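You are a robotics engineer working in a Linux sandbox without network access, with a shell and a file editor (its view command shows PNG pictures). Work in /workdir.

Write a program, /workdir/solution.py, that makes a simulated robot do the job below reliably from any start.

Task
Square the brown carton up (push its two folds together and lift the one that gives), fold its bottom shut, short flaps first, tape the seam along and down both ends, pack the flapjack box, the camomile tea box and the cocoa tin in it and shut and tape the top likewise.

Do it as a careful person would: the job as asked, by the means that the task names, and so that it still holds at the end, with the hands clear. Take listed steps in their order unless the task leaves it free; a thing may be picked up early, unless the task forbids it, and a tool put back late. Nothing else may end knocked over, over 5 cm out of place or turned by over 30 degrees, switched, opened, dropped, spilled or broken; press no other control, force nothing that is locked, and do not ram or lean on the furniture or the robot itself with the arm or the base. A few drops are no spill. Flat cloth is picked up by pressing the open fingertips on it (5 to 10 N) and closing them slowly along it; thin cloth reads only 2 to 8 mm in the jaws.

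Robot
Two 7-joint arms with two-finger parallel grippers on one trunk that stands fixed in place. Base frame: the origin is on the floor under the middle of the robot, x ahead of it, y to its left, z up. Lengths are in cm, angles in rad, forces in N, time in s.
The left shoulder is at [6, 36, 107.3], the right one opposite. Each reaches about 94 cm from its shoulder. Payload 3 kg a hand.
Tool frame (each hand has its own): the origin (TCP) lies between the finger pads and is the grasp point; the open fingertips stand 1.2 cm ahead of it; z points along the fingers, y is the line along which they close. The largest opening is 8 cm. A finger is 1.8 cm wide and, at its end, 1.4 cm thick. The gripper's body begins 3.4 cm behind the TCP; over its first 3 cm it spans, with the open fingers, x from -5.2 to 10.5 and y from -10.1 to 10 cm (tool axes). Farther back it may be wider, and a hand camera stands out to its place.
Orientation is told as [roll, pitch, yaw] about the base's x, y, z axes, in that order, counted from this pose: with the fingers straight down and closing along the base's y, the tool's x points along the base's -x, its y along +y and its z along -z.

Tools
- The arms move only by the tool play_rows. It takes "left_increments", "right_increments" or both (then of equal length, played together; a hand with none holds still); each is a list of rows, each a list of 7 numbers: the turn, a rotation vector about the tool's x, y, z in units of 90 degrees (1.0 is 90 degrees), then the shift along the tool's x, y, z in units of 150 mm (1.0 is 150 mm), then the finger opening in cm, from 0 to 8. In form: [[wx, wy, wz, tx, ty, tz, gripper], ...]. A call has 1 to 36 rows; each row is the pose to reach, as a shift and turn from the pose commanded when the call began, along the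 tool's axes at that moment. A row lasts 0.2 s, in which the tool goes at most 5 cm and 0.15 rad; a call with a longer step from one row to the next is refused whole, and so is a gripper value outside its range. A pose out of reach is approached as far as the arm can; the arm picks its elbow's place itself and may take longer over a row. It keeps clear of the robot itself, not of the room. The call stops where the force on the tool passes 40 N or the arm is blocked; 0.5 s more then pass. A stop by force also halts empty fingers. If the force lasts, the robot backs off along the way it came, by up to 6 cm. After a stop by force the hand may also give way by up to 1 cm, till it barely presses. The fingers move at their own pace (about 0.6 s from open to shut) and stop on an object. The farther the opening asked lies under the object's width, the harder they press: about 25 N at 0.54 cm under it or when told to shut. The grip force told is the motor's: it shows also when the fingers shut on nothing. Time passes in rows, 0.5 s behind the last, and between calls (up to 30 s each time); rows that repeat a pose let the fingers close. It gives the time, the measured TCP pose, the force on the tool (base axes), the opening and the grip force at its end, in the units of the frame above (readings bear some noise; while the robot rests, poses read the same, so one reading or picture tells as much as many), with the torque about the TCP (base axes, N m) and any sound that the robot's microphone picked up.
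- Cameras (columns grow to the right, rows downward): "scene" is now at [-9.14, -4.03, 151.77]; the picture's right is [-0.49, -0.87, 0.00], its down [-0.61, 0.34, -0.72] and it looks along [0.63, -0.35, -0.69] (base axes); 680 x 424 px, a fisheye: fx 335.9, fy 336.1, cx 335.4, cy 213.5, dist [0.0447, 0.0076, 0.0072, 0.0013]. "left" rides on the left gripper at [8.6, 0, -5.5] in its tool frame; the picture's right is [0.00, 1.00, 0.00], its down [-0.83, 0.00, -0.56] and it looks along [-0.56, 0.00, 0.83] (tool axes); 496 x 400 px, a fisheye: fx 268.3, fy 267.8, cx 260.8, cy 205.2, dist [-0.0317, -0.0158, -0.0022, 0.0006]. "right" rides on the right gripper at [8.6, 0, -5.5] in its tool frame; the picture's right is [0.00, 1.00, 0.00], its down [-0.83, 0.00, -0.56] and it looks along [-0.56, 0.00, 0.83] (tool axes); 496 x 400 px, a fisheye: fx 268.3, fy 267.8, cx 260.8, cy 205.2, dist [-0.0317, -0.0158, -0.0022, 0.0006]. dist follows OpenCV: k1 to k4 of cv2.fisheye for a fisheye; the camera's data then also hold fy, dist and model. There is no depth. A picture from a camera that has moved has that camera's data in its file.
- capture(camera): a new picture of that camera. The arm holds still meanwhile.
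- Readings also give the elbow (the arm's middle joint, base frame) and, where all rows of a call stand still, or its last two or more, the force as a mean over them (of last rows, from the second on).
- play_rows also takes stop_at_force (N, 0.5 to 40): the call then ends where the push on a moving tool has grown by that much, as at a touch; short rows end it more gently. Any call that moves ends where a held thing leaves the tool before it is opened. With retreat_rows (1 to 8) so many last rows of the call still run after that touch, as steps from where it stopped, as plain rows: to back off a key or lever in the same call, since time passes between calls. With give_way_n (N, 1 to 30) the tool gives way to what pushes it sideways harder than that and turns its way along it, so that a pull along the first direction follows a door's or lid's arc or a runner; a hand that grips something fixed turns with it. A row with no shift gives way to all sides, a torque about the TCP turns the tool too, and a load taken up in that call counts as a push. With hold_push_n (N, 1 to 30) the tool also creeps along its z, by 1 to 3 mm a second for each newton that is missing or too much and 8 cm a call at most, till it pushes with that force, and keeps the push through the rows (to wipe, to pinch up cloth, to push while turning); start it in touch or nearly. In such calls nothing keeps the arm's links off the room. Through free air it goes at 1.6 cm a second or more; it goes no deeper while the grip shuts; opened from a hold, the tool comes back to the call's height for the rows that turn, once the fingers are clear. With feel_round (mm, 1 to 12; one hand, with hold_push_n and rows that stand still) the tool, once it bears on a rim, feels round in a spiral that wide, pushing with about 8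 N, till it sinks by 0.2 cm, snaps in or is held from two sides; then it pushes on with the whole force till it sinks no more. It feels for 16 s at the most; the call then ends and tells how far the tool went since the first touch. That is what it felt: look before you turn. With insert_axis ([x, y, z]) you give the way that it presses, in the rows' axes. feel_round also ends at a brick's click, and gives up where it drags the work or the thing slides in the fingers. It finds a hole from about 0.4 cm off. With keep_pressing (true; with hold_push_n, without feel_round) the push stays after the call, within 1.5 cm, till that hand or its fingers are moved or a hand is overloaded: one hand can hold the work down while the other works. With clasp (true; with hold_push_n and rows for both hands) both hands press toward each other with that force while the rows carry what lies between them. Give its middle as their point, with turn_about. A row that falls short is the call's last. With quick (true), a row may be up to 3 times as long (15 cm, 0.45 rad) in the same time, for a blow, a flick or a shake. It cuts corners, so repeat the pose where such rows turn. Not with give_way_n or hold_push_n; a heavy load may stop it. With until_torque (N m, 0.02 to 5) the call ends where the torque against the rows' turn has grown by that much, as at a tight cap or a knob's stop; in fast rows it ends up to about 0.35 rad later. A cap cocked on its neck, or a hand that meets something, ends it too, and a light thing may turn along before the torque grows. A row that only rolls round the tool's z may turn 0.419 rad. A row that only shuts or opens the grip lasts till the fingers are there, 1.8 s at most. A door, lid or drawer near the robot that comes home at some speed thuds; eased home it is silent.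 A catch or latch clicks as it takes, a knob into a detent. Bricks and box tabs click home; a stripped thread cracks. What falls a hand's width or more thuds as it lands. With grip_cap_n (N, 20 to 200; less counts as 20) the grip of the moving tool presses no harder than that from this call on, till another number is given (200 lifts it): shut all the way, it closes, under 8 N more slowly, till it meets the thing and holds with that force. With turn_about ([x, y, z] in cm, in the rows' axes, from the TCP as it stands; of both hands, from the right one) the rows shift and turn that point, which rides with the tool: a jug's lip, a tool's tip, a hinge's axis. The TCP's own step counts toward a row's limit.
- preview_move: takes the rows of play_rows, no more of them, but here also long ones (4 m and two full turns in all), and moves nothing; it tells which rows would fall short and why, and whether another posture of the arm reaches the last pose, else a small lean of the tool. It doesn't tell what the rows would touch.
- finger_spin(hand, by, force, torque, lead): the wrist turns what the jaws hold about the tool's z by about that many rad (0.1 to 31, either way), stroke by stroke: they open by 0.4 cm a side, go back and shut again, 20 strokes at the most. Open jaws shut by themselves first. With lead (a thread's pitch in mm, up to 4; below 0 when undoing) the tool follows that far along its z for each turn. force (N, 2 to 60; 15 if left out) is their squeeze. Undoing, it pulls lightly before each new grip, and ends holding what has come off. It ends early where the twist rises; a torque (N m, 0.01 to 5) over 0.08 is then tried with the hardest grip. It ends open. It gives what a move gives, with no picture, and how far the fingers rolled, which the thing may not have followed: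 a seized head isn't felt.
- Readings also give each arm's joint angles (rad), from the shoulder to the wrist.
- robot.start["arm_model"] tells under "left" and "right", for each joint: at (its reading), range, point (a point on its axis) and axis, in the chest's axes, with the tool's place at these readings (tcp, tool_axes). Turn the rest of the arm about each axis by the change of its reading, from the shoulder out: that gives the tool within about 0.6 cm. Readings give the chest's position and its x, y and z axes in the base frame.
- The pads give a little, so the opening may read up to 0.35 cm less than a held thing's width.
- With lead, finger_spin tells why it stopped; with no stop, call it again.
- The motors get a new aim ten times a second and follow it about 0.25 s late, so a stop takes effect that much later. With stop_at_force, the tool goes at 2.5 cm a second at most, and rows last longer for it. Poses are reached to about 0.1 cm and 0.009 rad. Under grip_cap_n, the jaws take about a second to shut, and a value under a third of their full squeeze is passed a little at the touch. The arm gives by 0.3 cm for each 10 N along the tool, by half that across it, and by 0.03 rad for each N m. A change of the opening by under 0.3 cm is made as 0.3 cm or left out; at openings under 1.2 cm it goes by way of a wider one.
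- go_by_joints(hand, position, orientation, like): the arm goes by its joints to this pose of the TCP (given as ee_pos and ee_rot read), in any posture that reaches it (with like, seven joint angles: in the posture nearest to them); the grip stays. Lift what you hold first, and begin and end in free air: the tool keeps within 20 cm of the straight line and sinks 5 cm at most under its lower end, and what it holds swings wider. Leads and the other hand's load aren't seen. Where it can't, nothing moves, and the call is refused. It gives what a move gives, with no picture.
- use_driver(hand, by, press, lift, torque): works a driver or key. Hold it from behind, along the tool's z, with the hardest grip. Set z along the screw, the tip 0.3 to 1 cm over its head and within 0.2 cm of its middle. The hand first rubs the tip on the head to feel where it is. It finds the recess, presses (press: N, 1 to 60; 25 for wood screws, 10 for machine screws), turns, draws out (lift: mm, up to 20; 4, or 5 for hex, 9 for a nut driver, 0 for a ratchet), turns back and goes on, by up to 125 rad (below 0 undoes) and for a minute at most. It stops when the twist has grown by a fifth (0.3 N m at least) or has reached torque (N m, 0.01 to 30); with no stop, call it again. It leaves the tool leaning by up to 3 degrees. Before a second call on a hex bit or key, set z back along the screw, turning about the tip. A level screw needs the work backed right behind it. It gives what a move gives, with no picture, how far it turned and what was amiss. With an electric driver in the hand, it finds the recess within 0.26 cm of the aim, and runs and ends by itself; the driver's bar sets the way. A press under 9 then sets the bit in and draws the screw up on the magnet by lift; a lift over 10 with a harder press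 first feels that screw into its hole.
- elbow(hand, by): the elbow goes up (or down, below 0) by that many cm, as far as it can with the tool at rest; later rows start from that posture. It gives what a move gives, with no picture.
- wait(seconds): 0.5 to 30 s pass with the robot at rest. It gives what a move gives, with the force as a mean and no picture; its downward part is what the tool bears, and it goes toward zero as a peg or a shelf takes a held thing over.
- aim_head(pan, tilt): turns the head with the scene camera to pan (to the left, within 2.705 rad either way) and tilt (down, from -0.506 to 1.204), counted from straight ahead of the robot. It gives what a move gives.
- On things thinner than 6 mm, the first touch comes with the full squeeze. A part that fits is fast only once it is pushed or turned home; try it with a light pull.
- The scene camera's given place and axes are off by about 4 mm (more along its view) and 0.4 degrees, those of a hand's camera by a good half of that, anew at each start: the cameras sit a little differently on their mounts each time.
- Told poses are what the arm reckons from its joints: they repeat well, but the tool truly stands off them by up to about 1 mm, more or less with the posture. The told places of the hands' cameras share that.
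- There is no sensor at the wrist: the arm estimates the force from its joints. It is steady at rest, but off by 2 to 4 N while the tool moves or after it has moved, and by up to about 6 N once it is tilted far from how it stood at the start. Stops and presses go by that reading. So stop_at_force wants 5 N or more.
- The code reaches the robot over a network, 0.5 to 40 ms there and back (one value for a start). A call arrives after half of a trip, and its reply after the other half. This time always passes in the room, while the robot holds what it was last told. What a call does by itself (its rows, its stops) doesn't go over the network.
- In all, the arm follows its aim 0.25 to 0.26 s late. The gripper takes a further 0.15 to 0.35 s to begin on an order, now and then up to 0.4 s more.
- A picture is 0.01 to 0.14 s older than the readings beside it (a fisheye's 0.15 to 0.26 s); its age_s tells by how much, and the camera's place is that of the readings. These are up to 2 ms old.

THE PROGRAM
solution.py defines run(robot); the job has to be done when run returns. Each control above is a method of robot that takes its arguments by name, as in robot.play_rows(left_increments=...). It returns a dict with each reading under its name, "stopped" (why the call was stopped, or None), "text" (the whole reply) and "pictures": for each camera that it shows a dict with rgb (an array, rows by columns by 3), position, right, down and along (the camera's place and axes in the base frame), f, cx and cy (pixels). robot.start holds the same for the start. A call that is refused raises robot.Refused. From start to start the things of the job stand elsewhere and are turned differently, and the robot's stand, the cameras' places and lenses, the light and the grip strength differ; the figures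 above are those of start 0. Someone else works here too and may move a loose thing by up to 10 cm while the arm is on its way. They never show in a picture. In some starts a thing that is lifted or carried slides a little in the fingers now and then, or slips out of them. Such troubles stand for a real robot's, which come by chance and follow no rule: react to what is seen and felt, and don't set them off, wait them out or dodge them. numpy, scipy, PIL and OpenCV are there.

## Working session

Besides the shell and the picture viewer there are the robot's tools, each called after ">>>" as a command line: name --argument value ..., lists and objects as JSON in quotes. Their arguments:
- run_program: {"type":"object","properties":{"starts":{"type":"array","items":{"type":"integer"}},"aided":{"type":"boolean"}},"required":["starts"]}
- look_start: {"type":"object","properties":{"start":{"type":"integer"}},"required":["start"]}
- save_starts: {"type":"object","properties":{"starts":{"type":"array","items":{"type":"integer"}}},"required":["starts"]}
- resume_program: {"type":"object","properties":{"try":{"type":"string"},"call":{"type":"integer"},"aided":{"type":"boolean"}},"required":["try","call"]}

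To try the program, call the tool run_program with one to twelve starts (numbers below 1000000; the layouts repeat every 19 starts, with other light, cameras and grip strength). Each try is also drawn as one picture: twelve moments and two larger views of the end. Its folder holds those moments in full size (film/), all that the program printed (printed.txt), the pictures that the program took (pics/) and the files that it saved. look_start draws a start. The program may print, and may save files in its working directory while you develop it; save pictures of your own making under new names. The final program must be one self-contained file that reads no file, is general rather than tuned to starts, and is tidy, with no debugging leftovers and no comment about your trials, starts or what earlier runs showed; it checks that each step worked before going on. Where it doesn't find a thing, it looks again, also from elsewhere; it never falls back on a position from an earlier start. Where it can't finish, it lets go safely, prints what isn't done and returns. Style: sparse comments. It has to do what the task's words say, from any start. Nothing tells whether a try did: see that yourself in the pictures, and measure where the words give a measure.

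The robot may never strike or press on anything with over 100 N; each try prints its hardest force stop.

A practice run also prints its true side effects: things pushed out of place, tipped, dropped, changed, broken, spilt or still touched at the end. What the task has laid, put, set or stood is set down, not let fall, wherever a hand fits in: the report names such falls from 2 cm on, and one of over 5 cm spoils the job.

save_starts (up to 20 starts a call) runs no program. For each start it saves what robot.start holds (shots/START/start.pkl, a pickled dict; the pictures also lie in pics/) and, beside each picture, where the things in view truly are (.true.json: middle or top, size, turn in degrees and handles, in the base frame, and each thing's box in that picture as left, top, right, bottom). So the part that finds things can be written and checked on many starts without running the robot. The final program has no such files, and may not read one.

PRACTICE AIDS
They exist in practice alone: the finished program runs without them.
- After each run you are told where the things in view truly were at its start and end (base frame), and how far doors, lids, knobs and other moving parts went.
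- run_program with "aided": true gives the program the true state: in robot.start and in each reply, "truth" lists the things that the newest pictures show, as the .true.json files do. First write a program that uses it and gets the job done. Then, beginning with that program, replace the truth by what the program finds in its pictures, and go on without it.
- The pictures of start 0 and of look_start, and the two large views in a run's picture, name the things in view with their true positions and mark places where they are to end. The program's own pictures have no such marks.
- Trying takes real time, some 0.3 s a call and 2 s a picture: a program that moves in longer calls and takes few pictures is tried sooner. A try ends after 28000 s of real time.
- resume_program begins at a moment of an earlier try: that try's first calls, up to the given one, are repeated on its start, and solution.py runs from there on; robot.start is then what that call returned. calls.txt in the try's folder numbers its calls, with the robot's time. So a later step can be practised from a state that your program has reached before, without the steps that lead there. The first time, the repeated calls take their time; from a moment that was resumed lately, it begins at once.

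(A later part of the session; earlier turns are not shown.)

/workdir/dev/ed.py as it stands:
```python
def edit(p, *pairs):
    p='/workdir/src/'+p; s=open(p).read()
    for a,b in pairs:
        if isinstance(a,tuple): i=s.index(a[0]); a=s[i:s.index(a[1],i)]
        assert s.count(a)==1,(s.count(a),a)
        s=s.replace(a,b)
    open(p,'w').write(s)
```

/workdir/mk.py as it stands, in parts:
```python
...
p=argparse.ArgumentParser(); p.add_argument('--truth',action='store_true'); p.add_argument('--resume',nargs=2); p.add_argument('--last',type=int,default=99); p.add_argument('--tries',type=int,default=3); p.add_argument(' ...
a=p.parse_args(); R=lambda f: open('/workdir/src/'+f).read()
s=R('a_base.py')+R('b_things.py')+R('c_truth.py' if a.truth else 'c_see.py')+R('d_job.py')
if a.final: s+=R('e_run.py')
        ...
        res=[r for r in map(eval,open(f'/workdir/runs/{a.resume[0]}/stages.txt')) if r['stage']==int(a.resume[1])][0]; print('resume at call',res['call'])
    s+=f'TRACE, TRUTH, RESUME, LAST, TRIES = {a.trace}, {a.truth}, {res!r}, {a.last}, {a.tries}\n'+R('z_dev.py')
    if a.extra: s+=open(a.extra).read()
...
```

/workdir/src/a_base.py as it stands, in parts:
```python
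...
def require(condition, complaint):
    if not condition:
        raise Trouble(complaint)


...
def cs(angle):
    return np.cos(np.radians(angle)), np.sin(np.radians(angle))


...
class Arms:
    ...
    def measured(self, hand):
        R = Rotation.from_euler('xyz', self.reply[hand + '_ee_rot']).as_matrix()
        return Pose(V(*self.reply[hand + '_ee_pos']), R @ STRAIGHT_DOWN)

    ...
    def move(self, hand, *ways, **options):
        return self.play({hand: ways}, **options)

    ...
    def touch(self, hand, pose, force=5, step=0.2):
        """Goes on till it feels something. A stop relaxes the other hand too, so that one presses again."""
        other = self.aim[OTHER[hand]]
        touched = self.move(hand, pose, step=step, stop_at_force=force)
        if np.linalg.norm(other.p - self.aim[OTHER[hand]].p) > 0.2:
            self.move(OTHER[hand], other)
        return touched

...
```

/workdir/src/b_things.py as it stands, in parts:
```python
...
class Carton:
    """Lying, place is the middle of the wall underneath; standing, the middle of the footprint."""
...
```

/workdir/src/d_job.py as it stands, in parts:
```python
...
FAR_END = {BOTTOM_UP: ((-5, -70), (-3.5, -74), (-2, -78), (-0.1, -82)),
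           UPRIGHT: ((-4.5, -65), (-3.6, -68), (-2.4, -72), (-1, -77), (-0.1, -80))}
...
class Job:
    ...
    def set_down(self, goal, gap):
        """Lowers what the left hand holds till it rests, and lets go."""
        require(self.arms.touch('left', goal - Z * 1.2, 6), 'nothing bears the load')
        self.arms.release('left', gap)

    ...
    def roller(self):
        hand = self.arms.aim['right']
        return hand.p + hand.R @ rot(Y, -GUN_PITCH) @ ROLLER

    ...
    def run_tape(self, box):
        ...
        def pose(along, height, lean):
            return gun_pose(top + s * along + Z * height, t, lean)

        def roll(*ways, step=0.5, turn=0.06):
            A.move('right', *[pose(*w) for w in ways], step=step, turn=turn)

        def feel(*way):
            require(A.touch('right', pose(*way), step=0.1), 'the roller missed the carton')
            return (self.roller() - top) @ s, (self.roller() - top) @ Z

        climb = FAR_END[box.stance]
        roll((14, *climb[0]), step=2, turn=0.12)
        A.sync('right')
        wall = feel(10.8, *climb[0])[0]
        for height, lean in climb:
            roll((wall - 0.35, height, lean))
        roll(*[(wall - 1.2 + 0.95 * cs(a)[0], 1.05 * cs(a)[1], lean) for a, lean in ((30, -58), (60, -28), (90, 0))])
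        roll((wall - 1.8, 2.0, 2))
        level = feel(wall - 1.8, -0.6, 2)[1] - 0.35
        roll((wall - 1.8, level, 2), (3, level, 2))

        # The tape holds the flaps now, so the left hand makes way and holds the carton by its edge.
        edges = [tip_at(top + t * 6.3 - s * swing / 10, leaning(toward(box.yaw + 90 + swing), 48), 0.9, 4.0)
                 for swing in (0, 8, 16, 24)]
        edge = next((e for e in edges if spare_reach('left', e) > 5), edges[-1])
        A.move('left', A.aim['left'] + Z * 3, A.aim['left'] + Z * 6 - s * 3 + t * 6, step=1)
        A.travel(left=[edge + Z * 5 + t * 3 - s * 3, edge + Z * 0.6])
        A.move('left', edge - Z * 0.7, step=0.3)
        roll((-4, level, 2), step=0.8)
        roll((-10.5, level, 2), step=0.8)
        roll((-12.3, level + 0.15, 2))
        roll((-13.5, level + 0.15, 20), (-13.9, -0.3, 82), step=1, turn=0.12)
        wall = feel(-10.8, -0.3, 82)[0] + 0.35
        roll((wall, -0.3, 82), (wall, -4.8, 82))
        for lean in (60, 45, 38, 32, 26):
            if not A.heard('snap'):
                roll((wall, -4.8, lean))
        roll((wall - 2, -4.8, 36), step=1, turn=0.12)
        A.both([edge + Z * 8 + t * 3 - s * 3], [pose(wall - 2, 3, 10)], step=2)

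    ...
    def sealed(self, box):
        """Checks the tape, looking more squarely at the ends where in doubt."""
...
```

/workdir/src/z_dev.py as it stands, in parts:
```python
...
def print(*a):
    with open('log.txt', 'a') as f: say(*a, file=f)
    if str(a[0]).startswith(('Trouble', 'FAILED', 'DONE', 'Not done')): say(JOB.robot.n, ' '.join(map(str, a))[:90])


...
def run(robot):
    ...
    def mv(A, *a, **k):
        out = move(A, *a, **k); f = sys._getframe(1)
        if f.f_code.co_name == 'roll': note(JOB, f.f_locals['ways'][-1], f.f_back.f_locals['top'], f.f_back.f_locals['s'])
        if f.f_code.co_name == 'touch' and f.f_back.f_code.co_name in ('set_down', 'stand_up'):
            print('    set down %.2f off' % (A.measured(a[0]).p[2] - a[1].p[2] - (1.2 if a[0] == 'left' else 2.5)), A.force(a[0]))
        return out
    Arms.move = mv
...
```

View /tmp/a.png

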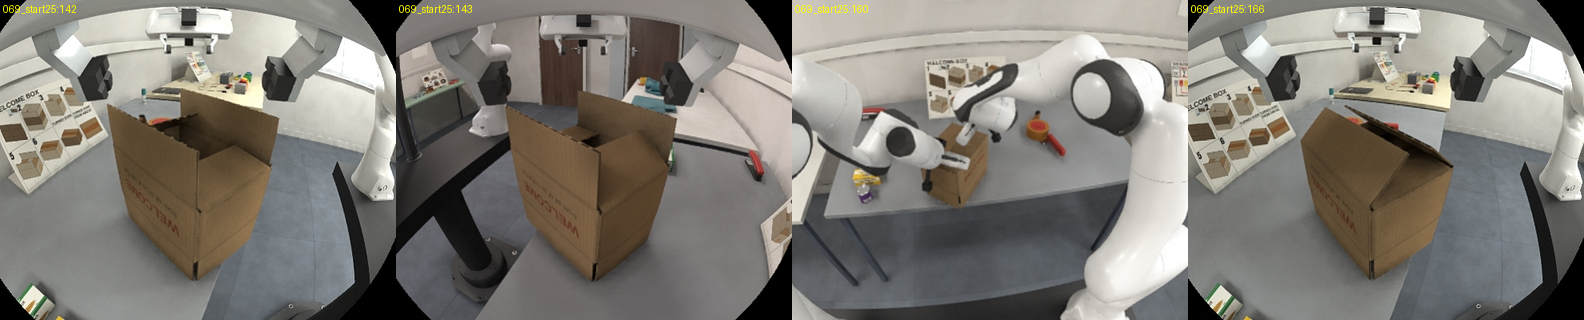

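```bash
cd /workdir && cat > /tmp/e.py <<'E'
exec(open('dev/ed.py').read())
edit('d_job.py',
("""        require(self.arms.touch('left', goal - Z * 1.2, 6), 'nothing bears the load')
""", """        rests = self.arms.touch('left', goal, 14, 0.3) or self.arms.touch('left', goal - Z * 1.2, 6)
        require(rests, 'nothing bears the load')
"""),
(("        def feel(*way):", "        climb = FAR_END"), """        def feel(axis, *way):
            \"\"\"Finds a face with the roller; the arm's giving under a light press confirms the touch.\"\"\"
            for force in (5, 6, 8):
                require(A.touch('right', pose(*way), force, 0.1), 'the roller missed the carton')
                found = (self.roller() - top) @ axis
                A.move('right', A.aim['right'] - axis * 0.35)
                if (A.measured('right').p - A.aim['right'].p) @ axis > 0.19:
                    break
            return found - 0.35

"""),
("""        wall = feel(10.8, *climb[0])[0]
        for height, lean in climb:
            roll((wall - 0.35, height, lean))
        roll(*[(wall - 1.2 + 0.95 * cs(a)[0], 1.05 * cs(a)[1], lean) for a, lean in ((30, -58), (60, -28), (90, 0))])
        roll((wall - 1.8, 2.0, 2))
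        level = feel(wall - 1.8, -0.6, 2)[1] - 0.35
        roll((wall - 1.8, level, 2), (3, level, 2))
""", """        wall = feel(s, 10.8, *climb[0])
        for height, lean in climb:
            roll((wall, height, lean))
        roll(*[(wall - 0.85 + 0.95 * cs(a)[0], 1.05 * cs(a)[1], lean) for a, lean in ((30, -58), (60, -28), (90, 0))])
        roll((wall - 1.45, 2.0, 2))
        level = feel(Z, wall - 1.45, -0.6, 2)
        roll((wall - 1.45, level, 2), (3, level, 2))
"""),
("        wall = feel(-10.8, -0.3, 82)[0] + 0.35\n", "        wall = -feel(-s, -10.8, -0.3, 82)\n"),
)
edit('z_dev.py',
("""        if f.f_code.co_name == 'touch' and f.f_back.f_code.co_name in ('set_down', 'stand_up'):
            print('    set down %.2f off' % (A.measured(a[0]).p[2] - a[1].p[2] - (1.2 if a[0] == 'left' else 2.5)), A.force(a[0]))
""", """        if f.f_code.co_name == 'touch' and f.f_back.f_code.co_name == 'set_down' and out:
            print('    set down %.2f off' % (A.measured(a[0]).p[2] - f.f_back.f_locals['goal'].p[2]), k['stop_at_force'], A.force(a[0]))
        if f.f_code.co_name == 'feel':
            print('    feel %d %.2f gives %.2f' % (f.f_locals['force'], f.f_locals['found'], (A.measured('right').p - A.aim['right'].p) @ f.f_locals['axis']))
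"""))
E
python /tmp/e.py && python mk.py
grep -h "gun \|Trouble" runs/069_start19/log.txt | sed -n 8,22p | cut -c1-100
```

```text
  439 gun 0.67 None  | true (71.1,-25.1) -146.0 TILT 90 
  442 gun 0.90 (69.9,-24.4) -146.0 TILT -90  | true (71.1,-25.1) -146.0 TILT 90 
  445 gun 0.71 (69.8,-24.3) -145.6 TILT -90  | true (71.1,-25.1) -146.0 TILT 90 
  454 gun 0.61 None  | true (70.9,-26.5) -121.0 TILT 90 
  457 gun 0.78 (71.7,-28.1) -120.4 TILT -90  | true (70.9,-26.5) -121.0 TILT 90 
  464 gun 1.03 (83.1,-32.3) -85.1 TILT 180  | true (83.2,-32.0) -84.0 TILT 180 
  475 gun 0.70 (65.9,-43.9) -100.7 TILT 180  | true (65.9,-43.7) -99.0 TILT 180 
  488 gun 1.17 (65.7,-44.3) -99.6   | true (66.0,-44.2) -100.0  
== 9 put the tape gun back 532
  538 gun 1.14 (65.8,-44.1) -99.8   | true (66.1,-43.9) -100.0  
  549 gun 1.20 (72.9,-58.1) 17.6   | true (72.6,-58.1) 17.0  
```

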